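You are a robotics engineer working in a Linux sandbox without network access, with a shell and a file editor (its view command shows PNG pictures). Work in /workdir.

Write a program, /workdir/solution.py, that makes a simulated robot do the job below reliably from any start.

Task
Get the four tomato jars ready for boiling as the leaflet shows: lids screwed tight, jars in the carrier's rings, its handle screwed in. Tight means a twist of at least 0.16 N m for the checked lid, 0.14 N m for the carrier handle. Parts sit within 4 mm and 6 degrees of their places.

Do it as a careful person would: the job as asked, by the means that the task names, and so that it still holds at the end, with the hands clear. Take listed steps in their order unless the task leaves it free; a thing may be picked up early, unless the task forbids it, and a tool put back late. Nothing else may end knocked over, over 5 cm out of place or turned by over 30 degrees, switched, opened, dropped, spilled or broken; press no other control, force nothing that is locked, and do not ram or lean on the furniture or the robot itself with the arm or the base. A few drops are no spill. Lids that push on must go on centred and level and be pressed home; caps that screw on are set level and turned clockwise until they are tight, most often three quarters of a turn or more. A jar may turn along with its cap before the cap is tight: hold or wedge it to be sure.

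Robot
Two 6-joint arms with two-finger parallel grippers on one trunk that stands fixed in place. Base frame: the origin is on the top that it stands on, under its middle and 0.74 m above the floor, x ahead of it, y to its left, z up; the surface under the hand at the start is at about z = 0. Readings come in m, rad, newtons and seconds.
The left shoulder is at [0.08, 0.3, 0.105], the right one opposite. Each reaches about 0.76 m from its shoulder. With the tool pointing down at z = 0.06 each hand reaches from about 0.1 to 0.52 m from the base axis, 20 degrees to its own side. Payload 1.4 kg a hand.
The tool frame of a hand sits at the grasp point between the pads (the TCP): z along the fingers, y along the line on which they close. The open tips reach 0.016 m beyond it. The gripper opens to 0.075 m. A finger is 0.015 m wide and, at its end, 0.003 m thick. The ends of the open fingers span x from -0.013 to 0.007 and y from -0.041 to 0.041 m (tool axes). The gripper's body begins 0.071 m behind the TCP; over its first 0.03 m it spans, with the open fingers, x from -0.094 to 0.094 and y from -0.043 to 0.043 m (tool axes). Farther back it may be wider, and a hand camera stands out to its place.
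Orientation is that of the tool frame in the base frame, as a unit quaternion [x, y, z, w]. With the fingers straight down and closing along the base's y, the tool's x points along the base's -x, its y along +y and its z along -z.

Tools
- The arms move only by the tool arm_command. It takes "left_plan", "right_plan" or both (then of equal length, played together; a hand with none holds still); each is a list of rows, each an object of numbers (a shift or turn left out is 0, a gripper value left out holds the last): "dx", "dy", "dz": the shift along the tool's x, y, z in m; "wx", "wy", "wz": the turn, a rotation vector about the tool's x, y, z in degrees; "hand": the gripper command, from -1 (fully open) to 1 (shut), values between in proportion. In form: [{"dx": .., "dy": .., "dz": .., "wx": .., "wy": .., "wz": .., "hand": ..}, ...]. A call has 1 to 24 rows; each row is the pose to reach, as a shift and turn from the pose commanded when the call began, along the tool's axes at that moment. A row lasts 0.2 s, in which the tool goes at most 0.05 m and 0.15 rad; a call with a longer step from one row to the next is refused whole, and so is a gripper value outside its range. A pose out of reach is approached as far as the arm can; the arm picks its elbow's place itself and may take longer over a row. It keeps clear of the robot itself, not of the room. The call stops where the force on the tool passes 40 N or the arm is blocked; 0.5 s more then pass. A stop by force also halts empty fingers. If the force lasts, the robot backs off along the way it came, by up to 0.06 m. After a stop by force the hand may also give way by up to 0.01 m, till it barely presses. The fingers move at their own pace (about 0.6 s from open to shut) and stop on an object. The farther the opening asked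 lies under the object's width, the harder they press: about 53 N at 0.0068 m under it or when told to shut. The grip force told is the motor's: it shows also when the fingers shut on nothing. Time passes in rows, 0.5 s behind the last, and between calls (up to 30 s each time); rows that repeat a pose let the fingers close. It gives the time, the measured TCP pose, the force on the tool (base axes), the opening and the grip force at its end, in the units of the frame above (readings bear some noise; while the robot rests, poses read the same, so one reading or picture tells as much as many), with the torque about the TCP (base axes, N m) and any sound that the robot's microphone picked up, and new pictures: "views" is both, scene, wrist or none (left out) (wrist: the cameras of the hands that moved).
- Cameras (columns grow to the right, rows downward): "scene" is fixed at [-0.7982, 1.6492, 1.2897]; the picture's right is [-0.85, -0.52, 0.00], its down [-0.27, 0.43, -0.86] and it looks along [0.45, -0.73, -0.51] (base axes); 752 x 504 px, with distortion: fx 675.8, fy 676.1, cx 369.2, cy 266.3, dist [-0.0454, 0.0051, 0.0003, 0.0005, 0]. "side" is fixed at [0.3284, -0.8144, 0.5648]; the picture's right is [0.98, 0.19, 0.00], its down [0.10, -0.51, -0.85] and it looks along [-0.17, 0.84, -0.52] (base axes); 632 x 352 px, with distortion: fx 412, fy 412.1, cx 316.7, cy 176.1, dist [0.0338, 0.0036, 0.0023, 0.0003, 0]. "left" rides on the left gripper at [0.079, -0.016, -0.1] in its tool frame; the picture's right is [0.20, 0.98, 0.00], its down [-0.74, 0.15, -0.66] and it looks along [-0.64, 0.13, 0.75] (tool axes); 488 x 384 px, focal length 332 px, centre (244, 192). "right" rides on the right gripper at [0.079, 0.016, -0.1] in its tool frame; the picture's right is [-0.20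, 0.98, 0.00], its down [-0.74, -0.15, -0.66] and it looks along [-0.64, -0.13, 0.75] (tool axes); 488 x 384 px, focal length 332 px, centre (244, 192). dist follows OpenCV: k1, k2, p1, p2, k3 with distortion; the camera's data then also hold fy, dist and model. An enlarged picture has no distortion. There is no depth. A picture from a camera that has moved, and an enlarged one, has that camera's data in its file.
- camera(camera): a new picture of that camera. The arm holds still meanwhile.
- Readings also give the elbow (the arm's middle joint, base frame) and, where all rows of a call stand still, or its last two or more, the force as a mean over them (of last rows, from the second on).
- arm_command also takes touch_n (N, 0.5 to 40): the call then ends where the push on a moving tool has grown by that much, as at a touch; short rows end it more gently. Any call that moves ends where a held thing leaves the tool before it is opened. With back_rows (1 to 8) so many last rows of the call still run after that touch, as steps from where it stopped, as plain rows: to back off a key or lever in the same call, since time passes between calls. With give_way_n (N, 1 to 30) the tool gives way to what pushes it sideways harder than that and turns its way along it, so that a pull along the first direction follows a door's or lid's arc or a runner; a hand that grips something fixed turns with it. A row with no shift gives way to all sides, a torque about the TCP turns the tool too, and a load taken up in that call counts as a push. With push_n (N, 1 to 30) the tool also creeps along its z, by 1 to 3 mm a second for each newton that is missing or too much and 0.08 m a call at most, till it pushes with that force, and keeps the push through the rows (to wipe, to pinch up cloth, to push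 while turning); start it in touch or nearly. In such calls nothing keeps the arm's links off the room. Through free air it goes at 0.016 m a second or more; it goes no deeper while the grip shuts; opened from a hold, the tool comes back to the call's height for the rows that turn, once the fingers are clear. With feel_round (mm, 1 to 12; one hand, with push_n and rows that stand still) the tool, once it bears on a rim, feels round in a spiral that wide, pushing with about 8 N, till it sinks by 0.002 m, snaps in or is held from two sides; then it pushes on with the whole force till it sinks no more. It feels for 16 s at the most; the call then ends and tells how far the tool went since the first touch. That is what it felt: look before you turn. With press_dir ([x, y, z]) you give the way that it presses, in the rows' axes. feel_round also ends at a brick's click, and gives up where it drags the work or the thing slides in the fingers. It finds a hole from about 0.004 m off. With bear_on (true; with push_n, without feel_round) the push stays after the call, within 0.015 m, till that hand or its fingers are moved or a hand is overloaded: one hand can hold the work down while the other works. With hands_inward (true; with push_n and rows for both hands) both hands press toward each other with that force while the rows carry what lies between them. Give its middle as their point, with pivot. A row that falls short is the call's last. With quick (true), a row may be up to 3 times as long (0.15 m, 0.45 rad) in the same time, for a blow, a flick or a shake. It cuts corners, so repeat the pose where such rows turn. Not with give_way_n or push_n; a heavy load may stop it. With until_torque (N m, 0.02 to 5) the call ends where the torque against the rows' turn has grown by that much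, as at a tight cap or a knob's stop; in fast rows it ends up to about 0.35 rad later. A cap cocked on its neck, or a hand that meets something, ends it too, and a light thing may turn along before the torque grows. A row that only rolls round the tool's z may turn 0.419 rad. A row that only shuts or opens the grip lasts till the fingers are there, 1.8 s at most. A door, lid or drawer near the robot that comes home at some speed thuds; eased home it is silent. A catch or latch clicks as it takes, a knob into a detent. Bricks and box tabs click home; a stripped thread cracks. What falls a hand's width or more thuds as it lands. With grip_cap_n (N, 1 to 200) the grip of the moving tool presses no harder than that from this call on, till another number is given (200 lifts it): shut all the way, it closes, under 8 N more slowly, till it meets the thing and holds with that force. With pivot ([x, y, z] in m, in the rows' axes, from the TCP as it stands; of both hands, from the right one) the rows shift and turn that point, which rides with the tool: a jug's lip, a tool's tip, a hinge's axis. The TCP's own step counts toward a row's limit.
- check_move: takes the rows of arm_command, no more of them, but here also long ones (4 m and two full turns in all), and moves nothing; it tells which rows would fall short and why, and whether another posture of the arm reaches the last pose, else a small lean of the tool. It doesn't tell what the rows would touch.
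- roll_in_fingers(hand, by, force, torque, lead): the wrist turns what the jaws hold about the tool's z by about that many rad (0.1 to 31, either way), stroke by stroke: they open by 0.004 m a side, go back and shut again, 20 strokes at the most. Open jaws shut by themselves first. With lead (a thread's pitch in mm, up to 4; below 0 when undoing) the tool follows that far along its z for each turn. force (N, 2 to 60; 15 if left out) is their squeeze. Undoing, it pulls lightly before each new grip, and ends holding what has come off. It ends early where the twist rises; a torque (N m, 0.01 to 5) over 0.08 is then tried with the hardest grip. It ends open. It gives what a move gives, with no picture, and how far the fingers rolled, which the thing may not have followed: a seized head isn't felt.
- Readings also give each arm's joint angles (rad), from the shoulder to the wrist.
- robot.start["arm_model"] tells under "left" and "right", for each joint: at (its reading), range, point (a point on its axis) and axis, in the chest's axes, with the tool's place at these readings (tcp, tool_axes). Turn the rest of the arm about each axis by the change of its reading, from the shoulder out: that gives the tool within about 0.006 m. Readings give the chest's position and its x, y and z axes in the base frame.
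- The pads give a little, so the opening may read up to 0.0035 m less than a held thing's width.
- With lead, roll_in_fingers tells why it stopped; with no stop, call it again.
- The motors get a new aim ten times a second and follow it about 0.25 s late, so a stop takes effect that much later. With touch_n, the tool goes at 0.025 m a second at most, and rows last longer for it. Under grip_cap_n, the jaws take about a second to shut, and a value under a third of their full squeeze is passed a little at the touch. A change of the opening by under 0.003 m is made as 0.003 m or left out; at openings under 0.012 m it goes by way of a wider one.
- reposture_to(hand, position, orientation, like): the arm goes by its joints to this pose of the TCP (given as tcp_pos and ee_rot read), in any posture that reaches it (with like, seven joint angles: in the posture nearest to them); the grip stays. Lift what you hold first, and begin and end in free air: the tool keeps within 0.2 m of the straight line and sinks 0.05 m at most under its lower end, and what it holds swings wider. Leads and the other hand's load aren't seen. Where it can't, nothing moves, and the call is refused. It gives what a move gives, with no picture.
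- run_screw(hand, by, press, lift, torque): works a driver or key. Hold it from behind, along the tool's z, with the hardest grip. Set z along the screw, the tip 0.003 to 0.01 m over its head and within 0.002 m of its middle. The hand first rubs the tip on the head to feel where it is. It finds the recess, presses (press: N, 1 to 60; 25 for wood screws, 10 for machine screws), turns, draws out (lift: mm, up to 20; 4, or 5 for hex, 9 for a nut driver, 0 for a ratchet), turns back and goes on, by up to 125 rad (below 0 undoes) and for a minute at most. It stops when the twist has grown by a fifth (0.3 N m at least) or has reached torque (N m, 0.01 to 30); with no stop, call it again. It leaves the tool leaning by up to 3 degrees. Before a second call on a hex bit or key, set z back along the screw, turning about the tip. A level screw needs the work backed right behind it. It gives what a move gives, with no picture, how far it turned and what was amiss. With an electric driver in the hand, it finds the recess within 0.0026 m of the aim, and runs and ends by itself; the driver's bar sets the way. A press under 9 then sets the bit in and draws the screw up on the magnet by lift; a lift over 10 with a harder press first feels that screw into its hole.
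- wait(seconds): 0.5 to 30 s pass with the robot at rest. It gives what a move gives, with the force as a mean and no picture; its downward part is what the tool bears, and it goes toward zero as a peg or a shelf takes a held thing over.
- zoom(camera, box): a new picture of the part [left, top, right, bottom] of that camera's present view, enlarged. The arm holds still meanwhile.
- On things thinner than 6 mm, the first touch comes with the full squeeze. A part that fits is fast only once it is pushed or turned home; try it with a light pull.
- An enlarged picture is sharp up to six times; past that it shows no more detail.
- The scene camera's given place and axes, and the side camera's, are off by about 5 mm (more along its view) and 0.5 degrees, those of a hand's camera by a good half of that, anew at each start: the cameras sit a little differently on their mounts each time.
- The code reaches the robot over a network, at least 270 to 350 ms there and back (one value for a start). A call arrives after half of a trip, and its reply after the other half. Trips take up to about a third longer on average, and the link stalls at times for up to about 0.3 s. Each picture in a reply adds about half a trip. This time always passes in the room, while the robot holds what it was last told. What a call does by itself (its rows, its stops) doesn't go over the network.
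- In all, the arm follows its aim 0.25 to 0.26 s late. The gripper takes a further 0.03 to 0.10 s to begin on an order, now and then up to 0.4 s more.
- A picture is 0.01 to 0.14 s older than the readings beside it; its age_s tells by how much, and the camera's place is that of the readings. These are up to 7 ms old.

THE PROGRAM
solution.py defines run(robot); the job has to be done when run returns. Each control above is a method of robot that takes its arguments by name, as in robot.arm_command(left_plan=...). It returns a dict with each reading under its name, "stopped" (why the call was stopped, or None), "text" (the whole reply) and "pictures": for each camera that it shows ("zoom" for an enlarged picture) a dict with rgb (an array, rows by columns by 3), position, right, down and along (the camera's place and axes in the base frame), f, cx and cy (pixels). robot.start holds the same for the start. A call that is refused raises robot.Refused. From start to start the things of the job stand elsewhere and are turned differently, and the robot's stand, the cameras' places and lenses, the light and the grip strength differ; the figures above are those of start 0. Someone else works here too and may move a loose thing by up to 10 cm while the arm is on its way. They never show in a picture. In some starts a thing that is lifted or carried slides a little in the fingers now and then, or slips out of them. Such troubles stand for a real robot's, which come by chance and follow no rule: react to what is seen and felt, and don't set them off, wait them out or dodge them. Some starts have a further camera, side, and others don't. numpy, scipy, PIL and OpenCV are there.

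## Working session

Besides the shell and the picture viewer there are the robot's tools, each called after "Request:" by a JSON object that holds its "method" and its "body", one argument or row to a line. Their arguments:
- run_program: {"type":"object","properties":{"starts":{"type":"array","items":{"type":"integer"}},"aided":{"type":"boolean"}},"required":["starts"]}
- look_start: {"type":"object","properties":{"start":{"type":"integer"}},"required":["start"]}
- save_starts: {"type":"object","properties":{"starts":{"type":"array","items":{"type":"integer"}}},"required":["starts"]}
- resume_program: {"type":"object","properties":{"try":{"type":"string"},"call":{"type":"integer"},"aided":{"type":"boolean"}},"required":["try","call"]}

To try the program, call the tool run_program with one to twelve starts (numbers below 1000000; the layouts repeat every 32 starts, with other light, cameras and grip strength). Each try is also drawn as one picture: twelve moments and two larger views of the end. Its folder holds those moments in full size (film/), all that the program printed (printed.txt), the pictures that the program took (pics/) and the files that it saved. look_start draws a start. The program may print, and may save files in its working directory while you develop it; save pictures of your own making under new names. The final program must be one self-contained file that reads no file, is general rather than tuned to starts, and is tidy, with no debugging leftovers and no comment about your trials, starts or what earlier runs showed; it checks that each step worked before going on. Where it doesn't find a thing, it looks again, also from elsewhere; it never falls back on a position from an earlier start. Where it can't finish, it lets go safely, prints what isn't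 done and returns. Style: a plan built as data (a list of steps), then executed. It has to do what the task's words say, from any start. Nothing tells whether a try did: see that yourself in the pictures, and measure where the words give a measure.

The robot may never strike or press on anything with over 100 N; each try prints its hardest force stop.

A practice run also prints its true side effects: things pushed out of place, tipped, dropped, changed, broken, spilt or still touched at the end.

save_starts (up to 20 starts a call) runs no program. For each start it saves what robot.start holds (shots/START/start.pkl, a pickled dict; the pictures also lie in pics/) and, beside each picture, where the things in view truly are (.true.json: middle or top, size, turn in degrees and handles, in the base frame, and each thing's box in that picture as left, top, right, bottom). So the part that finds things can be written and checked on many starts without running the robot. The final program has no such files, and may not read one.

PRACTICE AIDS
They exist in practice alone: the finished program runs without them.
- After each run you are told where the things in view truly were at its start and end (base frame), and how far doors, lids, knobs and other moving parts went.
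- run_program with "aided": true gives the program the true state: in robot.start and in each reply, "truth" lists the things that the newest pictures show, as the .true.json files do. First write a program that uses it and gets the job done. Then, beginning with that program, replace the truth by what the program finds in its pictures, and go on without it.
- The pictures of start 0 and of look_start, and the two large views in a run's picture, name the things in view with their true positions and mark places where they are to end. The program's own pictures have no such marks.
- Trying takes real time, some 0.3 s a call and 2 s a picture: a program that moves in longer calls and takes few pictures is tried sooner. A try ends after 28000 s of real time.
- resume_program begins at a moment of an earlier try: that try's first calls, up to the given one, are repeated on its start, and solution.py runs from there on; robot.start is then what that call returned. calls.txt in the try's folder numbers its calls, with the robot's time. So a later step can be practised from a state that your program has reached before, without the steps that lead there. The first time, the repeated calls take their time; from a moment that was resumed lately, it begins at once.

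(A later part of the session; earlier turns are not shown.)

Request:
{"method": "run_program", "body": {
  "starts": [160028,192001,192002,192003,192004,192006,192008,192011,192013,192016,192025,192028]
}}

```text
start 160028: the program ran to its end; ended at 1790 s after 820 calls; force stops 0; side effects: none; picture: runs/061_start160028/film.png
truly, at the start (base frame, m): jar carrier middle [0.298, 0.145, 0.016], turned 167.0 degrees; tomato jar middle [0.3, 0.474, 0.051], turned -5.0 degrees; tomato jar middle [0.242, 0.332, 0.051], turned 103.0 degrees; tomato jar middle [0.397, 0.449, 0.051], turned -15.0 degrees; tomato jar middle [0.386, 0.345, 0.051], turned -64.0 degrees; checked lid middle [0.205, -0.017, 0.012], turned -3.0 degrees; checked lid middle [0.164, -0.164, 0.006], turned 128.0 degrees; checked lid middle [0.43, -0.231, 0.014], turned -77.0 degrees; checked lid middle [0.34, -0.014, 0.013], turned 99.0 degrees; carrier handle middle [0.338, -0.14, 0.024], turned 101.0 degrees; jar board middle [0.337, 0.377, 0.005], turned -87.0 degrees; lid board middle [0.335, -0.123, 0.011], turned -90.0 degrees; preserves leaflet middle [0.597, 0.15, 0.133], turned -89.0 degrees; trivet base middle [0.575, 0.467, 0.011], turned -90.0 degrees; stave board middle [0.215, 0.417, -0.252], turned -90.0 degrees
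truly, at the end (base frame, m): jar carrier middle [0.3, 0.148, 0.016], turned 168.0 degrees; tomato jar middle [0.27, 0.197, 0.05], turned 19.0 degrees; tomato jar middle [0.329, 0.1, 0.05], turned -80.0 degrees; tomato jar middle [0.252, 0.118, 0.05], turned -107.0 degrees; tomato jar middle [0.348, 0.179, 0.05], turned 99.0 degrees; checked lid middle [0.348, 0.179, 0.087], turned -170.0 degrees; checked lid middle [0.252, 0.118, 0.087], turned -47.0 degrees; checked lid middle [0.27, 0.197, 0.087], turned -44.0 degrees; checked lid middle [0.329, 0.1, 0.087], turned 135.0 degrees; carrier handle middle [0.3, 0.148, 0.078], turned -138.0 degrees; jar board middle [0.337, 0.377, 0.005], turned -87.0 degrees; lid board middle [0.335, -0.123, 0.011], turned -90.0 degrees
All done.

start 192001: the program ran to its end; ended at 1930 s after 922 calls; force stops 0; side effects: none; picture: runs/061_start192001/film.png
truly, at the start (base frame, m): jar carrier middle [0.325, 0.136, 0.016], turned -95.0 degrees; tomato jar middle [0.208, 0.419, 0.051], turned 24.0 degrees; tomato jar middle [0.236, 0.3, 0.051], turned -13.0 degrees; tomato jar middle [0.394, 0.458, 0.051], turned -143.0 degrees; tomato jar middle [0.427, 0.33, 0.051], turned 72.0 degrees; checked lid middle [0.318, -0.02, 0.014], turned -75.0 degrees; checked lid middle [0.214, -0.226, 0.016], turned -34.0 degrees; checked lid middle [0.428, -0.034, 0.015], turned 87.0 degrees; checked lid middle [0.321, -0.227, 0.016], turned -110.0 degrees; carrier handle middle [0.312, -0.099, 0.024], turned 128.0 degrees; jar board middle [0.336, 0.362, 0.005], turned -88.0 degrees; lid board middle [0.319, -0.129, 0.011], turned -90.0 degrees; preserves leaflet middle [0.598, 0.113, 0.133], turned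 -89.0 degrees; trivet base middle [0.575, 0.467, 0.011], turned -90.0 degrees; pressure plate middle [0.325, -0.251, -0.244], turned -90.0 degrees; stave board middle [0.215, 0.417, -0.252], turned -90.0 degrees
truly, at the end (base frame, m): jar carrier middle [0.327, 0.138, 0.016], turned -96.0 degrees; tomato jar middle [0.285, 0.102, 0.05], turned 167.0 degrees; tomato jar middle [0.364, 0.094, 0.05], turned 31.0 degrees; tomato jar middle [0.292, 0.182, 0.05], turned 130.0 degrees; tomato jar middle [0.371, 0.175, 0.05], turned 13.0 degrees; checked lid middle [0.364, 0.094, 0.087], turned -46.0 degrees; checked lid middle [0.292, 0.182, 0.087], turned 18.0 degrees; checked lid middle [0.371, 0.175, 0.087], turned -101.0 degrees; checked lid middle [0.285, 0.102, 0.087], turned -133.0 degrees; carrier handle middle [0.327, 0.138, 0.078], turned -155.0 degrees; jar board middle [0.336, 0.362, 0.005], turned -88.0 degrees; lid board middle [0.319, -0.129, 0.011], turned -90.0 degrees
Trying to stand jar 3 in its ring: the jar slipped out of the fingers.
All done.

start 192002: the program ran to its end; ended at 2332 s after 1079 calls; force stops 0; side effects: none; picture: runs/061_start192002/film.png
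truly, at the start (base frame, m): jar carrier middle [0.335, 0.026, 0.016], turned -90.0 degrees; tomato jar middle [0.149, 0.291, 0.027], turned -89.0 degrees; tomato jar middle [0.336, 0.125, 0.04], turned 3.0 degrees; tomato jar middle [0.355, 0.34, 0.051], turned -7.0 degrees; tomato jar middle [0.431, 0.202, 0.051], turned -114.0 degrees; checked lid middle [0.255, -0.192, 0.016], turned 8.0 degrees; checked lid middle [0.147, -0.194, 0.006], turned 142.0 degrees; checked lid middle [0.385, -0.231, 0.016], turned 45.0 degrees; checked lid middle [0.392, -0.33, 0.014], turned 87.0 degrees; carrier handle middle [0.405, -0.13, 0.019], turned 88.0 degrees; jar board middle [0.335, 0.277, 0.005], turned -90.0 degrees; lid board middle [0.335, -0.223, 0.011], turned -90.0 degrees; trivet base middle [0.575, 0.367, 0.011], turned -90.0 degrees; preserves leaflet middle [0.589, 0.046, 0.133], turned -92.0 degrees
truly, at the end (base frame, m): jar carrier middle [0.336, 0.026, 0.016], turned -90.0 degrees; tomato jar middle [0.298, 0.066, 0.05], turned 3.0 degrees; tomato jar middle [0.377, -0.016, 0.05], turned -18.0 degrees; tomato jar middle [0.378, 0.066, 0.05], turned 124.0 degrees; tomato jar middle [0.295, -0.013, 0.05], turned -155.0 degrees; checked lid middle [0.377, -0.016, 0.087], turned 106.0 degrees; checked lid middle [0.378, 0.066, 0.087], turned -35.0 degrees; checked lid middle [0.295, -0.013, 0.087], turned -18.0 degrees; checked lid middle [0.298, 0.066, 0.087], turned 133.0 degrees; carrier handle middle [0.336, 0.026, 0.078], turned -139.0 degrees; jar board middle [0.337, 0.277, 0.005], turned -90.0 degrees; lid board middle [0.335, -0.223, 0.011], turned -90.0 degrees
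Trying to set lid 4 on its jar: the lid is no longer where it was.
All done.

start 192003: the program ran to its end; ended at 1895 s after 938 calls; force stops 0; side effects: none; picture: runs/061_start192003/film.png
truly, at the start (base frame, m): jar carrier middle [0.335, 0.127, 0.016], turned -90.0 degrees; tomato jar middle [0.304, 0.451, 0.051], turned -14.0 degrees; tomato jar middle [0.228, 0.357, 0.051], turned -14.0 degrees; tomato jar middle [0.326, 0.369, 0.051], turned -2.0 degrees; tomato jar middle [0.409, 0.374, 0.051], turned 77.0 degrees; checked lid middle [0.257, -0.018, 0.015], turned -96.0 degrees; checked lid middle [0.067, -0.124, 0.006], turned 107.0 degrees; checked lid middle [0.453, -0.207, 0.015], turned -2.0 degrees; checked lid middle [0.34, -0.173, 0.016], turned -30.0 degrees; carrier handle middle [0.396, -0.022, 0.02], turned 178.0 degrees; jar board middle [0.324, 0.394, 0.005], turned -86.0 degrees; lid board middle [0.335, -0.123, 0.011], turned -90.0 degrees; preserves leaflet middle [0.587, 0.101, 0.133], turned -91.0 degrees; trivet base middle [0.575, 0.467, 0.011], turned -90.0 degrees; pressure plate middle [0.325, -0.251, -0.244], turned -90.0 degrees; brass washer middle [0.235, -0.253, -0.25], turned -90.0 degrees
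truly, at the end (base frame, m): jar carrier middle [0.338, 0.128, 0.016], turned -89.0 degrees; tomato jar middle [0.298, 0.169, 0.05], turned 84.0 degrees; tomato jar middle [0.379, 0.168, 0.05], turned 17.0 degrees; tomato jar middle [0.38, 0.087, 0.05], turned -164.0 degrees; tomato jar middle [0.3, 0.087, 0.05], turned -7.0 degrees; checked lid middle [0.38, 0.087, 0.087], turned 106.0 degrees; checked lid middle [0.298, 0.169, 0.087], turned -163.0 degrees; checked lid middle [0.3, 0.087, 0.087], turned -126.0 degrees; checked lid middle [0.379, 0.168, 0.087], turned 69.0 degrees; carrier handle middle [0.338, 0.128, 0.078], turned -134.0 degrees; jar board middle [0.324, 0.394, 0.005], turned -86.0 degrees; lid board middle [0.335, -0.123, 0.011], turned -90.0 degrees
Trying to set lid 3 on its jar: the lid does not sit in its place.
All done.

start 192004: the program ran to its end; ended at 2988 s after 1447 calls; force stops 0; side effects: none; picture: runs/061_start192004/film.png
truly, at the start (base frame, m): jar carrier middle [0.312, 0.121, 0.016], turned -104.0 degrees; tomato jar middle [0.313, 0.539, 0.027], turned 0.0 degrees; tomato jar middle [0.217, 0.339, 0.051], turned -147.0 degrees; tomato jar middle [0.311, 0.339, 0.051], turned 139.0 degrees; tomato jar middle [0.418, 0.333, 0.051], turned 46.0 degrees; checked lid middle [0.361, -0.068, 0.016], turned -172.0 degrees; checked lid middle [0.201, -0.223, 0.012], turned -94.0 degrees; checked lid middle [0.446, -0.075, 0.016], turned 74.0 degrees; checked lid middle [0.393, -0.218, 0.016], turned 130.0 degrees; carrier handle middle [0.46, -0.173, 0.024], turned 96.0 degrees; jar board middle [0.323, 0.369, 0.005], turned -93.0 degrees; lid board middle [0.335, -0.123, 0.011], turned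 -90.0 degrees; preserves leaflet middle [0.595, 0.127, 0.133], turned -90.0 degrees; trivet base middle [0.575, 0.467, 0.011], turned -90.0 degrees
truly, at the end (base frame, m): jar carrier middle [0.313, 0.12, 0.016], turned -104.0 degrees; tomato jar middle [0.283, 0.171, 0.05], turned -62.0 degrees; tomato jar middle [0.363, 0.149, 0.05], turned -110.0 degrees; tomato jar middle [0.343, 0.071, 0.05], turned 89.0 degrees; tomato jar middle [0.266, 0.09, 0.05], turned 120.0 degrees; checked lid middle [0.343, 0.071, 0.087], turned -101.0 degrees; checked lid middle [0.283, 0.171, 0.087], turned 16.0 degrees; checked lid middle [0.363, 0.149, 0.087], turned -122.0 degrees; checked lid middle [0.266, 0.09, 0.087], turned -133.0 degrees; carrier handle middle [0.562, -0.152, 0.014], turned 22.0 degrees; jar board middle [0.323, 0.369, 0.005], turned -93.0 degrees; lid board middle [0.335, -0.123, 0.011], turned -90.0 degrees
Trying to stand jar 1 in its ring: the jar slipped out of the fingers.
Trying to stand jar 4 in its ring: the jar slipped out of the fingers.
Trying to set the handle on its stud: the handle slipped out of the fingers.
Trying to set the handle on its stud: found no way to bring the handle to its place.
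Trying to set the handle on its stud: found no way to bring the handle to its place.
Trying to set the handle on its stud: found no way to bring the handle to its place.
Trying to set the handle on its stud: found no way to bring the handle to its place.
Trying to set the handle on its stud: found no way to bring the handle to its place.
Trying to set the handle on its stud: found no way to bring the handle to its place.
Not done: set the handle on its stud; screw the handle tight

start 192006: the program ran to its end; ended at 2776 s after 1279 calls; force stops 0; side effects: none; picture: runs/061_start192006/film.png
truly, at the start (base frame, m): jar carrier middle [0.295, 0.016, 0.016], turned 179.0 degrees; tomato jar middle [0.425, 0.338, 0.051], turned -32.0 degrees; tomato jar middle [0.336, 0.135, 0.029], turned -164.0 degrees; tomato jar middle [0.146, 0.295, 0.028], turned -94.0 degrees; tomato jar middle [0.306, 0.285, 0.051], turned -90.0 degrees; checked lid middle [0.214, -0.149, 0.016], turned -121.0 degrees; checked lid middle [0.223, -0.24, 0.016], turned 63.0 degrees; checked lid middle [0.44, -0.133, 0.016], turned 158.0 degrees; checked lid middle [0.447, -0.304, 0.015], turned -14.0 degrees; carrier handle middle [0.357, -0.254, 0.024], turned -40.0 degrees; jar board middle [0.344, 0.278, 0.005], turned -89.0 degrees; lid board middle [0.336, -0.212, 0.011], turned -94.0 degrees; trivet base middle [0.575, 0.367, 0.011], turned -90.0 degrees; preserves leaflet middle [0.595, 0.043, 0.133], turned -90.0 degrees
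truly, at the end (base frame, m): jar carrier middle [0.299, 0.013, 0.016], turned 178.0 degrees; tomato jar middle [0.255, -0.026, 0.05], turned 31.0 degrees; tomato jar middle [0.34, 0.052, 0.05], turned -113.0 degrees; tomato jar middle [0.26, 0.055, 0.05], turned 0.0 degrees; tomato jar middle [0.336, -0.03, 0.05], turned 153.0 degrees; checked lid middle [0.336, -0.03, 0.087], turned -89.0 degrees; checked lid middle [0.34, 0.052, 0.087], turned 143.0 degrees; checked lid middle [0.255, -0.026, 0.087], turned -108.0 degrees; checked lid middle [0.26, 0.055, 0.087], turned 139.0 degrees; carrier handle middle [0.299, 0.013, 0.078], turned -148.0 degrees; jar board middle [0.344, 0.278, 0.005], turned -89.0 degrees; lid board middle [0.336, -0.212, 0.011], turned -94.0 degrees
Trying to stand jar 1 in its ring: the jar slipped out of the fingers.
Trying to stand jar 3 in its ring: the jar is no longer where it was.
All done.

start 192008: the program ran to its end; ended at 1747 s after 826 calls; force stops 0; side effects: none; picture: runs/061_start192008/film.png
truly, at the start (base frame, m): jar carrier middle [0.328, 0.134, 0.016], turned -86.0 degrees; tomato jar middle [0.252, 0.469, 0.051], turned -118.0 degrees; tomato jar middle [0.206, 0.357, 0.051], turned 138.0 degrees; tomato jar middle [0.384, 0.386, 0.051], turned 58.0 degrees; tomato jar middle [0.351, 0.288, 0.051], turned -145.0 degrees; checked lid middle [0.363, -0.22, 0.015], turned -111.0 degrees; checked lid middle [0.151, -0.105, 0.006], turned -136.0 degrees; checked lid middle [0.426, -0.023, 0.016], turned 87.0 degrees; checked lid middle [0.46, -0.186, 0.016], turned 101.0 degrees; carrier handle middle [0.334, -0.01, 0.024], turned 79.0 degrees; jar board middle [0.3, 0.363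, 0.005], turned -97.0 degrees; lid board middle [0.346, -0.116, 0.011], turned -86.0 degrees; preserves leaflet middle [0.595, 0.127, 0.133], turned -90.0 degrees; trivet base middle [0.575, 0.467, 0.011], turned -90.0 degrees
truly, at the end (base frame, m): jar carrier middle [0.33, 0.134, 0.016], turned -87.0 degrees; tomato jar middle [0.286, 0.173, 0.05], turned 26.0 degrees; tomato jar middle [0.367, 0.177, 0.05], turned 151.0 degrees; tomato jar middle [0.293, 0.09, 0.05], turned 115.0 degrees; tomato jar middle [0.373, 0.096, 0.05], turned 154.0 degrees; checked lid middle [0.286, 0.173, 0.087], turned 87.0 degrees; checked lid middle [0.367, 0.177, 0.087], turned 147.0 degrees; checked lid middle [0.373, 0.096, 0.087], turned 161.0 degrees; checked lid middle [0.293, 0.09, 0.087], turned -129.0 degrees; carrier handle middle [0.33, 0.134, 0.078], turned -37.0 degrees; jar board middle [0.3, 0.363, 0.005], turned -97.0 degrees; lid board middle [0.346, -0.116, 0.011], turned -86.0 degrees
All done.

start 192011: the program ran to its end; ended at 1903 s after 949 calls; force stops 0; side effects: none; picture: runs/061_start192011/film.png
truly, at the start (base frame, m): jar carrier middle [0.358, 0.097, 0.016], turned -179.0 degrees; tomato jar middle [0.241, 0.424, 0.051], turned -103.0 degrees; tomato jar middle [0.293, 0.268, 0.051], turned 95.0 degrees; tomato jar middle [0.346, 0.383, 0.051], turned 116.0 degrees; tomato jar middle [0.375, 0.285, 0.051], turned 135.0 degrees; checked lid middle [0.206, -0.128, 0.014], turned -69.0 degrees; checked lid middle [0.219, -0.241, 0.015], turned 7.0 degrees; checked lid middle [0.359, -0.121, 0.016], turned -116.0 degrees; checked lid middle [0.441, -0.233, 0.016], turned 125.0 degrees; carrier handle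 middle [0.276, -0.088, 0.02], turned 100.0 degrees; jar board middle [0.325, 0.339, 0.005], turned -81.0 degrees; lid board middle [0.344, -0.163, 0.011], turned -91.0 degrees; trivet base middle [0.575, 0.417, 0.011], turned -90.0 degrees; preserves leaflet middle [0.598, 0.021, 0.133], turned -90.0 degrees
truly, at the end (base frame, m): jar carrier middle [0.363, 0.096, 0.016], turned -178.0 degrees; tomato jar middle [0.322, 0.135, 0.05], turned -133.0 degrees; tomato jar middle [0.404, 0.056, 0.05], turned 21.0 degrees; tomato jar middle [0.324, 0.054, 0.05], turned 23.0 degrees; tomato jar middle [0.401, 0.139, 0.05], turned -70.0 degrees; checked lid middle [0.401, 0.139, 0.087], turned 125.0 degrees; checked lid middle [0.322, 0.135, 0.087], turned -90.0 degrees; checked lid middle [0.404, 0.056, 0.087], turned -86.0 degrees; checked lid middle [0.324, 0.054, 0.087], turned 86.0 degrees; carrier handle middle [0.363, 0.096, 0.078], turned -142.0 degrees; jar board middle [0.325, 0.339, 0.005], turned -81.0 degrees; lid board middle [0.344, -0.163, 0.011], turned -91.0 degrees
Trying to set lid 3 on its jar: the lid is no longer where it was.
All done.

start 192013: the program ran to its end; ended at 2324 s after 1118 calls; force stops 0; side effects: none; picture: runs/061_start192013/film.png
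truly, at the start (base frame, m): jar carrier middle [0.35, 0.087, 0.016], turned 74.0 degrees; tomato jar middle [0.285, 0.498, 0.027], turned -3.0 degrees; tomato jar middle [0.3, 0.268, 0.051], turned 147.0 degrees; tomato jar middle [0.252, 0.354, 0.051], turned -163.0 degrees; tomato jar middle [0.411, 0.259, 0.051], turned -113.0 degrees; checked lid middle [0.197, -0.147, 0.014], turned -91.0 degrees; checked lid middle [0.237, -0.254, 0.016], turned 51.0 degrees; checked lid middle [0.452, -0.076, 0.013], turned 104.0 degrees; checked lid middle [0.366, -0.245, 0.016], turned 62.0 degrees; carrier handle middle [0.471, -0.227, 0.02], turned -36.0 degrees; jar board middle [0.335, 0.327, 0.005], turned -90.0 degrees; lid board middle [0.335, -0.173, 0.011], turned -90.0 degrees; trivet base middle [0.575, 0.417, 0.011], turned -90.0 degrees; preserves leaflet middle [0.596, 0.063, 0.133], turned -90.0 degrees; pressure plate middle [0.325, -0.301, -0.244], turned -90.0 degrees; brass washer middle [0.235, -0.303, -0.25], turned -90.0 degrees
truly, at the end (base frame, m): jar carrier middle [0.352, 0.086, 0.016], turned 73.0 degrees; tomato jar middle [0.327, 0.136, 0.05], turned -117.0 degrees; tomato jar middle [0.4, 0.115, 0.05], turned -116.0 degrees; tomato jar middle [0.303, 0.058, 0.05], turned 2.0 degrees; tomato jar middle [0.38, 0.035, 0.05], turned -132.0 degrees; checked lid middle [0.4, 0.115, 0.087], turned -62.0 degrees; checked lid middle [0.327, 0.136, 0.087], turned 171.0 degrees; checked lid middle [0.38, 0.035, 0.087], turned 55.0 degrees; checked lid middle [0.303, 0.058, 0.087], turned 151.0 degrees; carrier handle middle [0.352, 0.086, 0.078], turned -83.0 degrees; jar board middle [0.335, 0.327, 0.005], turned -90.0 degrees; lid board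 middle [0.335, -0.173, 0.011], turned -90.0 degrees
Trying to set lid 1 on its jar: the lid slid aside as it landed.
Trying to set lid 1 on its jar: the lid is no longer where it was.
All done.

start 192016: the program ran to its end; ended at 2068 s after 1005 calls; force stops 0; side effects: none; picture: runs/061_start192016/film.png
truly, at the start (base frame, m): jar carrier middle [0.383, 0.136, 0.016], turned -4.0 degrees; tomato jar middle [0.211, 0.395, 0.051], turned 21.0 degrees; tomato jar middle [0.265, 0.297, 0.051], turned 95.0 degrees; tomato jar middle [0.337, 0.541, 0.028], turned 4.0 degrees; tomato jar middle [0.352, 0.317, 0.051], turned 64.0 degrees; checked lid middle [0.272, -0.014, 0.013], turned -161.0 degrees; checked lid middle [0.212, -0.156, 0.016], turned -28.0 degrees; checked lid middle [0.415, -0.019, 0.015], turned 148.0 degrees; checked lid middle [0.35, -0.181, 0.016], turned 51.0 degrees; carrier handle middle [0.199, -0.025, 0.014], turned -122.0 degrees; jar board middle [0.327, 0.379, 0.005], turned -90.0 degrees; lid board middle [0.335, -0.123, 0.011], turned -90.0 degrees; preserves leaflet middle [0.595, 0.127, 0.133], turned -90.0 degrees; trivet base middle [0.575, 0.467, 0.011], turned -90.0 degrees
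truly, at the end (base frame, m): jar carrier middle [0.386, 0.138, 0.016], turned -5.0 degrees; tomato jar middle [0.343, 0.101, 0.05], turned 174.0 degrees; tomato jar middle [0.429, 0.176, 0.05], turned 150.0 degrees; tomato jar middle [0.35, 0.184, 0.05], turned -23.0 degrees; tomato jar middle [0.424, 0.094, 0.05], turned 35.0 degrees; checked lid middle [0.429, 0.176, 0.087], turned -180.0 degrees; checked lid middle [0.35, 0.184, 0.087], turned 28.0 degrees; checked lid middle [0.424, 0.094, 0.087], turned -163.0 degrees; checked lid middle [0.343, 0.101, 0.087], turned 147.0 degrees; carrier handle middle [0.386, 0.138, 0.078], turned -165.0 degrees; jar board middle [0.327, 0.379, 0.005], turned -90.0 degrees; lid board middle [0.335, -0.123, 0.011], turned -90.0 degrees
Trying to set lid 3 on its jar: the lid is no longer where it was.
All done.

start 192025: the program ran to its end; ended at 2469 s after 1120 calls; force stops 0; side effects: none; picture: runs/061_start192025/film.png
truly, at the start (base frame, m): jar carrier middle [0.28, 0.124, 0.016], turned 55.0 degrees; tomato jar middle [0.297, 0.423, 0.051], turned 164.0 degrees; tomato jar middle [0.258, 0.316, 0.051], turned -40.0 degrees; tomato jar middle [0.407, 0.455, 0.051], turned 128.0 degrees; tomato jar middle [0.395, 0.327, 0.051], turned -90.0 degrees; checked lid middle [0.225, -0.064, 0.016], turned -180.0 degrees; checked lid middle [0.15, -0.176, 0.006], turned -164.0 degrees; checked lid middle [0.453, -0.094, 0.016], turned -164.0 degrees; checked lid middle [0.373, -0.089, 0.016], turned 108.0 degrees; carrier handle middle [0.453, -0.214, 0.019], turned -42.0 degrees; jar board middle [0.335, 0.377, 0.005], turned -90.0 degrees; lid board middle [0.335, -0.123, 0.011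], turned -90.0 degrees; preserves leaflet middle [0.595, 0.127, 0.133], turned -90.0 degrees; trivet base middle [0.575, 0.467, 0.011], turned -90.0 degrees
truly, at the end (base frame, m): jar carrier middle [0.283, 0.125, 0.016], turned 55.0 degrees; tomato jar middle [0.228, 0.116, 0.05], turned 154.0 degrees; tomato jar middle [0.293, 0.068, 0.05], turned -20.0 degrees; tomato jar middle [0.273, 0.183, 0.05], turned 41.0 degrees; tomato jar middle [0.337, 0.134, 0.05], turned 58.0 degrees; checked lid middle [0.293, 0.068, 0.087], turned -62.0 degrees; checked lid middle [0.273, 0.183, 0.087], turned -4.0 degrees; checked lid middle [0.228, 0.116, 0.087], turned -77.0 degrees; checked lid middle [0.337, 0.134, 0.087], turned 53.0 degrees; carrier handle middle [0.283, 0.125, 0.078], turned -108.0 degrees; jar board middle [0.335, 0.377, 0.005], turned -90.0 degrees; lid board middle [0.335, -0.123, 0.011], turned -90.0 degrees
Trying to tighten lid 3: found no free way for the right arm.
Trying to tighten lid 3: found no free way for the right arm.
Trying to set the handle on its stud: did not find a loose handle.
All done.

start 192028: the program ran to its end; ended at 2413 s after 1144 calls; force stops 0; side effects: none; picture: runs/061_start192028/film.png
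truly, at the start (base frame, m): jar carrier middle [0.298, 0.145, 0.016], turned 167.0 degrees; tomato jar middle [0.3, 0.474, 0.051], turned -5.0 degrees; tomato jar middle [0.242, 0.332, 0.051], turned 103.0 degrees; tomato jar middle [0.397, 0.449, 0.051], turned -15.0 degrees; tomato jar middle [0.386, 0.345, 0.051], turned -64.0 degrees; checked lid middle [0.205, -0.017, 0.012], turned -3.0 degrees; checked lid middle [0.164, -0.164, 0.006], turned 128.0 degrees; checked lid middle [0.43, -0.231, 0.014], turned -77.0 degrees; checked lid middle [0.34, -0.014, 0.013], turned 99.0 degrees; carrier handle middle [0.338, -0.14, 0.024], turned 101.0 degrees; jar board middle [0.337, 0.377, 0.005], turned -87.0 degrees; lid board middle [0.335, -0.123, 0.011], turned -90.0 degrees; preserves leaflet middle [0.597, 0.15, 0.133], turned -89.0 degrees; trivet base middle [0.575, 0.467, 0.011], turned -90.0 degrees
truly, at the end (base frame, m): jar carrier middle [0.299, 0.144, 0.016], turned 167.0 degrees; tomato jar middle [0.269, 0.194, 0.05], turned 37.0 degrees; tomato jar middle [0.33, 0.097, 0.05], turned -85.0 degrees; tomato jar middle [0.252, 0.112, 0.05], turned -104.0 degrees; tomato jar middle [0.349, 0.174, 0.05], turned 85.0 degrees; checked lid middle [0.349, 0.174, 0.087], turned -21.0 degrees; checked lid middle [0.252, 0.112, 0.087], turned 167.0 degrees; checked lid middle [0.269, 0.194, 0.087], turned -43.0 degrees; checked lid middle [0.33, 0.097, 0.087], turned 82.0 degrees; carrier handle middle [0.299, 0.144, 0.078], turned -137.0 degrees; jar board middle [0.337, 0.377, 0.005], turned -87.0 degrees; lid board middle [0.335, -0.123, 0.011], turned -90.0 degrees
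Trying to set the handle on its stud: the handle does not sit in its place.
Trying to set the handle on its stud: did not find a loose handle.
All done.
```

Request:
{"method": "save_starts", "body": {
  "starts": [192004]
}}

```text
shots/192004: start.pkl, pics/000_scene.true.json, pics/000_right.true.json, pics/000_left.true.json, pics/000_side.true.json
```

View /workdir/runs/061_start192004/film.png

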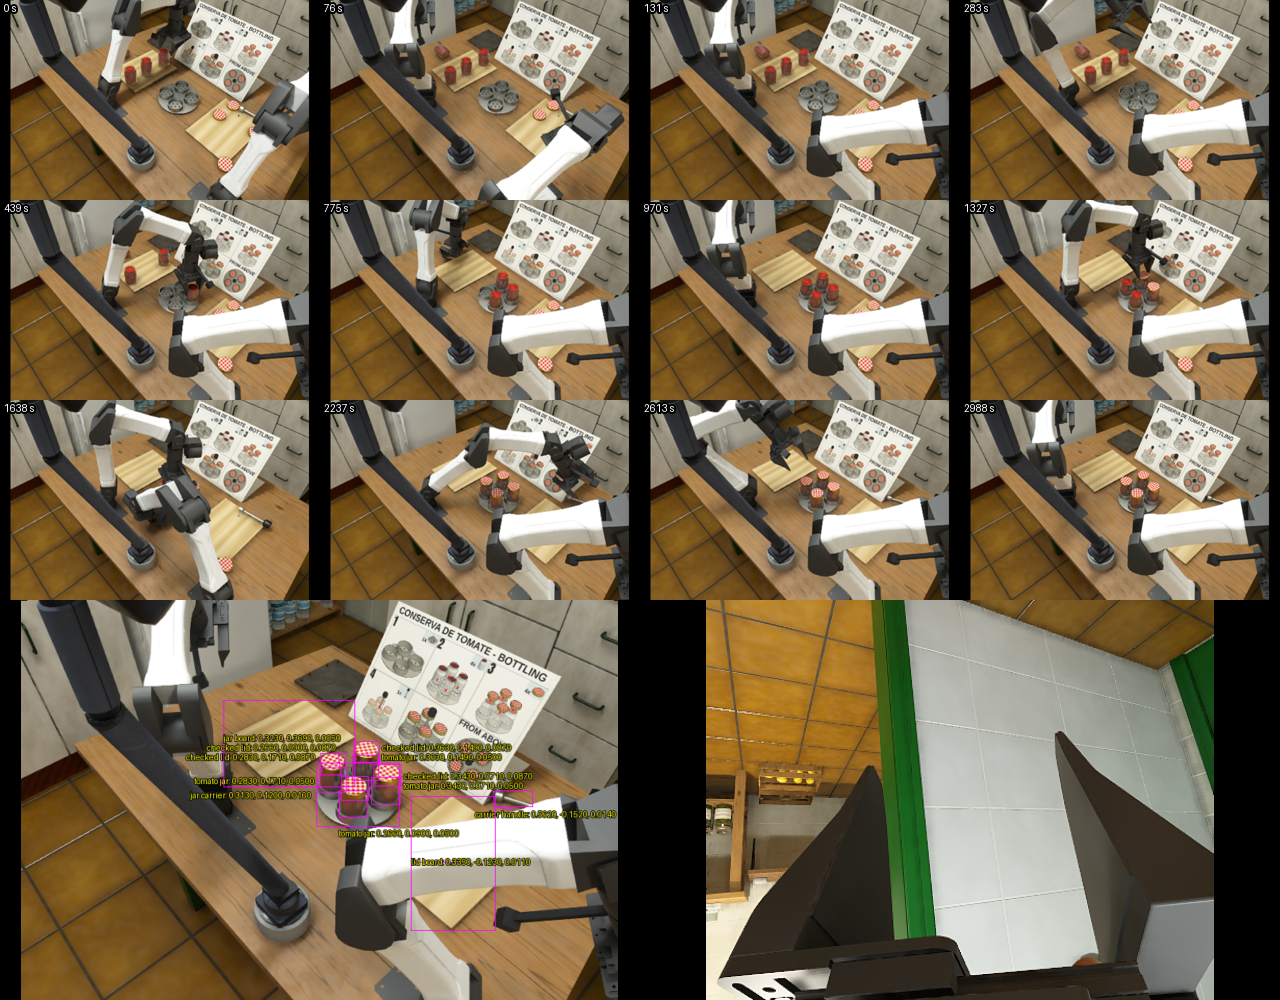

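```bash
cd /workdir; sed -n '1614,1760p' solution.py; grep -n "^def fetch" -A20 solution.py; grep -n "^class Space" -A75 solution.py
```

```text
             for sign in (1, -1) for lean in (50, 70, 90, 110, 130) for height in (-0.025, -0.005, 0.025)],
}
# Fingertip grips for a part that lies against something.
WEDGED_GRIPS = {
    JAR: [Grip(lean, 0.022, 0.004, 2 * JAR_R, 0.05, 2.0, play=0.007, nearer=0.006) for lean in range(-40, 50, 10)]
    + [Grip(sign * lean, height, 0.012, 2 * JAR_R, 0.04, 2.0 + 20 * abs(height), play=0.007, nearer=0.006)
       for sign in (1, -1) for lean in (45, 60, 75, 90, 105, 120, 135) for height in (-0.028, -0.014, 0, 0.017)],
    LID: [lid_grip(lean, 0.015, 0.03, 2.0, play=0.006, nearer=0.006) for lean in (*range(-50, 55, 10), 140, -140, 160, -160, 180)],
    HANDLE: [Grip(sign * lean, height, 0.012, 2 * ROD_R, 0.035, 2.0, play=0.008, nearer=0.006)
             for sign in (1, -1) for lean in (50, 70, 90, 110, 130) for height in (-0.035, -0.01, 0.01, 0.028)],
}
# Grips for turning, and for holding a jar still in its ring.
LID_TURNS = [Grip(lean, height, 0.0112, 2 * LID_R, 0.025, (lean / 40) ** 2 + cost, play=0.012)
             for height, cost, leans in [(0.002, 0, (0, 8, -8, 15, -15, 22, -22, 30, -30, 38, 45, 52)), (0.005, 0.7, (38, 45, 52, 59))]
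             for lean in leans] + [tip_grip(lean, -0.004, 0.004, 2 * LID_R, (lean / 40) ** 2 + 1.5) for lean in (45, 52, 59)]
KNOB_TURNS = [Grip(lean, 0.058, 0.004, 2 * KNOB_R, 0.03, (lean / 30) ** 2) for lean in (0, 10, 20, 30, 40, 50)]
PINCHES = [tip_grip(lean, height, past, 2 * JAR_R, (66 - abs(lean)) / 50 + (lean > 0) + cost)
           for lean in (-38, -45, -52, -59, -66, 52, 59, 66) for height in (-0.009, -0.004, 0.002, 0.01, 0.015)
           for past, cost in ((0.006, 0), (0.002, 2), (-0.002, 6))]
AROUND = turn(2, rad(np.arange(0, 360, 7.5)))
LIFT = 0.04
RELAY_COST = 2.0


def lifted(T, by):
    """Poses higher by this much; close to an arm's foot, whose shoulder overhangs, also farther from it."""
    away = (T[..., :3, 3] - np.where(T[..., 1:2, 3] > 0, foot("left"), foot("right"))) * [1, 1, 0]
    return pose(by * Z + np.minimum(by, LIFT) * ramp(norm(away), 0.15, 0.12)[..., None] * unit(away)) @ T


def holds(cell, arm, thing, places, grip, rise=LIFT):
    """For each place of a part, the best tool pose of a grip and its cost.

    The open hand has to get there along its fingers, and the part has to be able to rise from there.
    A plan keeps some room to spare, since the part will not sit in the fingers quite as planned."""
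    least_slack, least_clear = (0.01, 0.001) if arm.held else (0.035, 0.004)
    T = (places[:, None] @ AROUND @ grip.T).reshape(-1, 4, 4)
    cost = np.where((T[:, 2, 2] < 0.1) & (np.abs(T[:, 2, 1]) < 0.45 + 30 * grip.nearer),
                    grip.cost + 2 * np.abs(T[:, 2, 1]) ** 2, np.inf)
    shapes = cell.shapes(arm, [thing], True, grip.nearer)
    empty, loaded = Space(arm, shapes, grip.opening), Space(arm, shapes, grip.width, grip.carrying(thing.kind))
    stages = [(T, empty), (backed(T, grip.back), empty), (lifted(T, rise), loaded)]
    for poses, _ in stages:
        live = np.isfinite(cost)
        slack = arm.reach(poses[live])[1]
        cost[live] += np.where(slack > least_slack, 0.15 * ramp(slack, 0.25, 0.03), np.inf)
    for poses, space in stages:
        live = np.isfinite(cost)
        if live.any():
            clear = space.clearance(inverse(arm.hand, poses[live])[0])
            cost[live] += np.where(clear > least_clear, 0.65 * ramp(clear, 0.014, 0.001), np.inf)
    cost = (cost + cell.bad_luck(T)).reshape(len(places), -1)
    best = cost.argmin(1) + len(AROUND) * np.arange(len(places))
    return T[best], cost.min(1)


def free_places(cell, thing, rest, most):
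    """Poses at which a part could rest in a given way on the table or a board, well clear of all else."""
    kind, (tilt, height) = thing.kind, rest
    sides = [T[1, 3] for T in cell.boards] + [cell.carrier[1, 3]]
    x, y, heading = grid(np.arange(0.12, 0.45, 0.025), np.arange(min(sides) - 0.08, max(sides) + 0.08, 0.025),
                         rad(np.arange(0, 360, 20)) if np.sin(tilt) > 0.5 else [0])
    T = pose(np.column_stack([x, y, np.full(len(x), height)])) @ turn(2, heading) @ turn(1, tilt)
    centres, radii = apply(T, kind.spheres[:, :3]), kind.spheres[:, 3]
    shapes = cell.obstacles([thing]) + [cylinder(pose(foot(hand)), 0.09, -0.2, 0) for hand in SIDE]
    shapes.append(cylinder(cell.carrier, PLATE_R + 0.01, 0, 0.2))
    good = np.minimum.reduce([(shape(centres) - radii).min(1) for shape in shapes]) > 0.015
    for board in cell.boards:
        outside = box(board, [*-BOARD_HALF, -1], [*BOARD_HALF, 1])(centres)
        on = (outside + radii).max(1) < -0.003
        good &= on | ((outside - radii).min(1) > 0.01)
        T[on, 2, 3] += BOARD_H
    return cell.rng.permutation(T[good])[:most]


def first_move(cell, thing, goals, rise=LIFT, seat=True):
    """The cheapest way to bring a part to one of the goals, putting it down twice at most on the way.

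    Returns its cost, and the arm, grip and place of its first move; the place is None for a goal."""
    def costs(ways, places, rise=LIFT):
        return np.array([holds(cell, arm, thing, places, grip, rise)[1] for arm, grip in ways]).T
    ways = list(itertools.product(cell.arms, GRIPS[thing.kind]))
    start = costs(ways, thing.T[None])[0]
    for grips, enough in ((CRAMPED_GRIPS, 0.7), (WEDGED_GRIPS, 4.0)):
        if start.min() > enough:
            more = list(itertools.product(cell.arms, grips[thing.kind]))
            further = costs(more, thing.T[None])[0]
            keep = [k for k in np.argsort(further)[:10] if np.isfinite(further[k])]
            ways, start = ways + [more[k] for k in keep], np.r_[start, further[keep]]
    end = costs(ways, goals, rise).min(0) + [grip.seat_cost if seat else 0 for _, grip in ways]
    direct = start + end + 2 * RELAY_COST * (seat and thing.kind is not HANDLE and not thing.upright)
    best = direct.min(), *ways[direct.argmin()], None
    places, table = np.zeros((0, 4, 4)), np.zeros((0, len(ways)))
    useful = [k for k in range(len(ways)) if np.isfinite(min(start[k], end[k]))]
    for rest in thing.kind.rests[:1 if thing.kind is LID and thing.upright else None]:
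        if best[0] < (1.4 + rest[0] / rad(90)) * RELAY_COST or np.isinf(max(start.min(), end.min())):
            break
        more = free_places(cell, thing, rest, 150 if np.sin(rest[0]) > 0.5 else 60)
        if not len(more):
            continue
        part = np.full((len(more), len(ways)), np.inf)
        tried = useful if thing.upright or thing.kind is HANDLE else range(len(ways))
        part[:, tried] = costs([ways[k] for k in tried], more)
        places, table = np.r_[places, more], np.r_[table, part]
        onward = (table + end).min(1) + RELAY_COST
        onward = np.minimum(onward, (table + (table + onward[:, None]).min(0)).min(1) + RELAY_COST)
        total = start + table + onward[:, None]
        place, way = np.unravel_index(total.argmin(), total.shape)
        if total.min() < best[0]:
            best = total.min(), *ways[way], places[place]
    return best


class Round:
    """The poses of one arm in one grip all round an upright part, clockwise, with their clearance."""
    STEP = np.pi / 32

    def __init__(self, cell, thing, arm, grip):
        self.arm, self.grip = arm, grip
        self.T = pose(thing.at) @ turn(2, -self.STEP * np.arange(64)) @ grip.T
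        stack = [other for other in cell.things if other.seat == thing.seat]
        space = Space(arm, cell.shapes(arm, stack, parked=True), grip.opening)
        q, clear = zip(space.rate(raised(self.T, -0.003), 0.04), space.rate(backed(self.T, grip.back), 0.02))
        self.clear, self.cost = np.minimum(*clear), grip.cost + cell.bad_luck(self.T)
        self.stages = [(inverse(arm.hand, self.T)[0], grip.width - 0.002), (q[0], grip.opening), (q[1], grip.opening)]

    def best_stroke(self, enough, other=None):
        """The cost of its handiest stroke, clear of the other arm's shape, and its arm, grip, first pose and length."""
        clear = self.clear.copy()
        for q, width in self.stages:
            live = clear > 0.004
            if other is not None and live.any():
                clear[live] = np.minimum(clear[live], Space(self.arm, [other], width).clearance(q[live]) + 0.004)
        steps = np.arange(enough + 1)
        least = np.minimum.accumulate(clear[(np.arange(64)[:, None] + steps) % 64], 1)
        cost = 2 * enough / np.maximum(steps, 1) - 2 + 1.5 * ramp(least, 0.014, 0.004) + 8 * ramp(least, 0.008, 0.004) ** 2
        cost = np.where((least > 0.004) & (steps > 2), cost + self.cost[:, None], np.inf)
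        first, steps = np.unravel_index(cost.argmin(), cost.shape)
        return cost.min(), (self.arm, self.grip, self.T[first], steps * self.STEP)


def plan_strokes(cell, thing, grips):
    """The arm, grip, first pose and length (rad) of the strokes with which to screw a part down."""
    cost, strokes = min((Round(cell, thing, arm, grip).best_stroke(22) for arm in cell.arms for grip in grips),
                        key=lambda pair: pair[0])
    if np.isinf(cost):
        raise Trouble(f"no arm has room to turn the {thing.kind.name}")
2037:def fetch(cell, thing, goals, rise=LIFT):
2038-    """Take a part in such a grip that it can be brought to a goal, after putting it down as often as that needs.
2039-
2040-    A lying jar whose ends can't be seen is first laid in the open."""
2041-    for _ in range(7):
2042-        arm = first_move(cell, thing, goals, rise)[1] if thing.views else cell.nearer_arm(thing.at)
2043-        if not cell.inspect(arm, thing, 3):
2044-            raise Trouble(f"the {thing.kind.name} is no longer where it was")
2045-        known = thing.kind is not JAR or thing.upright or thing.mouth_seen
2046-        aims = goals if known else free_places(cell, thing, JAR.rests[1], 40)
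2047-        cost, arm, grip, place = first_move(cell, thing, aims, rise, known)
2048-        if np.isinf(cost):
2049-            break
2050-        if pick_up(cell, arm, thing, grip):
2051-            if place is None and known:
2052-                return arm
2053-            put_down(cell, arm, aims if place is None else place[None])
2054-    raise Trouble(f"found no way to bring the {thing.kind.name} to its place")
2055-
2056-
2057-def about(point, angles):
277:class Space:
278-    """Where one arm may be, with a given opening and load, among given shapes."""
279-
280-    def __init__(self, arm, shapes, width=OPENING, load=NOTHING):
281-        self.arm, self.hand, self.shapes = arm, arm.hand, shapes
282-        hand = hand_spheres(arm.hand, width)
283-        hand[2 * len(FINGER):, 3] += 0.004
284-        self.bare, self.tool = hand, np.vstack([hand, load])
285-
286-    def clearance(self, q):
287-        """The least distance to the shapes and to the arm's own foot and upper arm."""
288-        q = np.atleast_2d(q)
289-        if len(q) > 1500:
290-            return np.concatenate([self.clearance(part) for part in np.array_split(q, len(q) // 1000 + 1)])
291-        P, R = links(self.hand, q)
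292-        arm, arm_radii = arm_spheres(self.hand, q)
293-        centres = np.concatenate([apply(pose(P[4], R[5]), self.tool[:, :3]), arm], 1)
294-        radii = np.r_[self.tool[:, 3], arm_radii + 0.004]
295-        least = np.minimum.reduce([(shape(centres) - radii).min(-1) for shape in self.shapes])
296-        near = norm(P[4][:, None] - GUARDS[:, :3]).min(1) < 0.22
297-        if near.any():
298-            read = apply(forward(self.hand, self.arm.read_joints(q[near], 1)), self.bare[:, :3])
299-            gaps = np.minimum.reduce([norm(read - guard[:3]) - guard[3] for guard in GUARDS]) - self.bare[:, 3]
300-            least[near] = np.minimum(least[near], gaps.min(1))
301-        n = len(self.tool) + 3
302-        p = (centres[:, :n] - P[0][:, None]) @ R[0]
303-        base = cylinder(pose([-0.02, 0, -0.105]), 0.037, 0, 0.07)(p)
304-        shoulder = cylinder(turn(0, np.pi / 2), 0.036, -0.042, 0.042)(p)
305-        upper = cylinder(pose(), 0.034, 0, UPPER_ARM)((centres[:, :n] - P[0][:, None]) @ R[1])
306-        return np.minimum(least, (np.minimum.reduce([base, shoulder, upper]) - radii[:n]).min(-1) - 0.003)
307-
308-    def rate(self, T, slack=0.03):
309-        """Joint angles and clearance for a stack of tool poses; -1 where out of reach."""
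310-        q, spare = self.arm.reach(T)
311-        clear = np.full(len(T), -1.0)
312-        if (spare > slack).any():
313-            clear[spare > slack] = self.clearance(q[spare > slack])
314-        return q, clear
315-
316-    def route(self, start, goal, margin, rng):
317-        """Corners of a way in joint space that keeps the margin, less only close to its ends."""
318-        ends = np.array([start, goal])
319-        tight = np.minimum(self.clearance(ends) - 0.003, margin)
320-        slack = min(self.arm.reach(forward(self.hand, ends))[1].min(), 0.02) - 0.01
321-        reach = np.array([0.4, 0.4, 0.35, 0.25, 0.2, 0.1])
322-
323-        def free(a, b):
324-            q = a + (b - a) * np.linspace(0, 1, int(np.abs(b - a) @ reach / 0.015) + 2)[:, None]
325-            need = np.minimum(margin, (tight + 0.1 * np.abs(q[:, None] - ends) @ reach).min(1))
326-            if (self.clearance(q[::-4]) < need[::-4]).any():
327-                return False
328-            again, spare = self.arm.reach(forward(self.hand, q))
329-            return np.abs(again - q).max() < 1e-3 and spare.min() > slack and (self.clearance(q) >= need).all()
330-
331-        def shortened(way):
332-            corners = [way[0]]
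333-            while len(way) > 1:
334-                way = way[next(k for k in range(len(way) - 1, 0, -1) if k == 1 or free(way[0], way[k])):]
335-                corners.append(way[0])
336-            return corners
337-
338-        if free(start, goal):
339-            return [start, goal]
340-        # Two trees of ways grow from the ends, by steps that tend upward and into open space, until they meet.
341-        trees = [[start]], [[goal]]
342-        for k in range(600):
343-            tree, other = trees[k % 2], trees[1 - k % 2]
344-            way = tree[int(len(tree) * rng.uniform() ** 0.7)]
345-            steps = rng.normal([0, -0.8, 0, 0.2, 0, 0], 1, (8, 6)) * rng.choice([0.04, 0.1, 0.25])
346-            options = np.clip(way[-1] + steps, Q_MIN + 0.05, Q_MAX - 0.04)
347-            q = options[np.minimum(self.clearance(options), margin + 0.01).argmax()]
348-            if free(way[-1], q):
349-                tree.append(way + [q])
350-                for far in (other[0], min(other, key=lambda far: np.abs(far[-1] - q) @ reach)):
351-                    if free(q, far[-1]):
352-                        return shortened((way + [q] + far[::-1])[::-1 if k % 2 else 1])
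```

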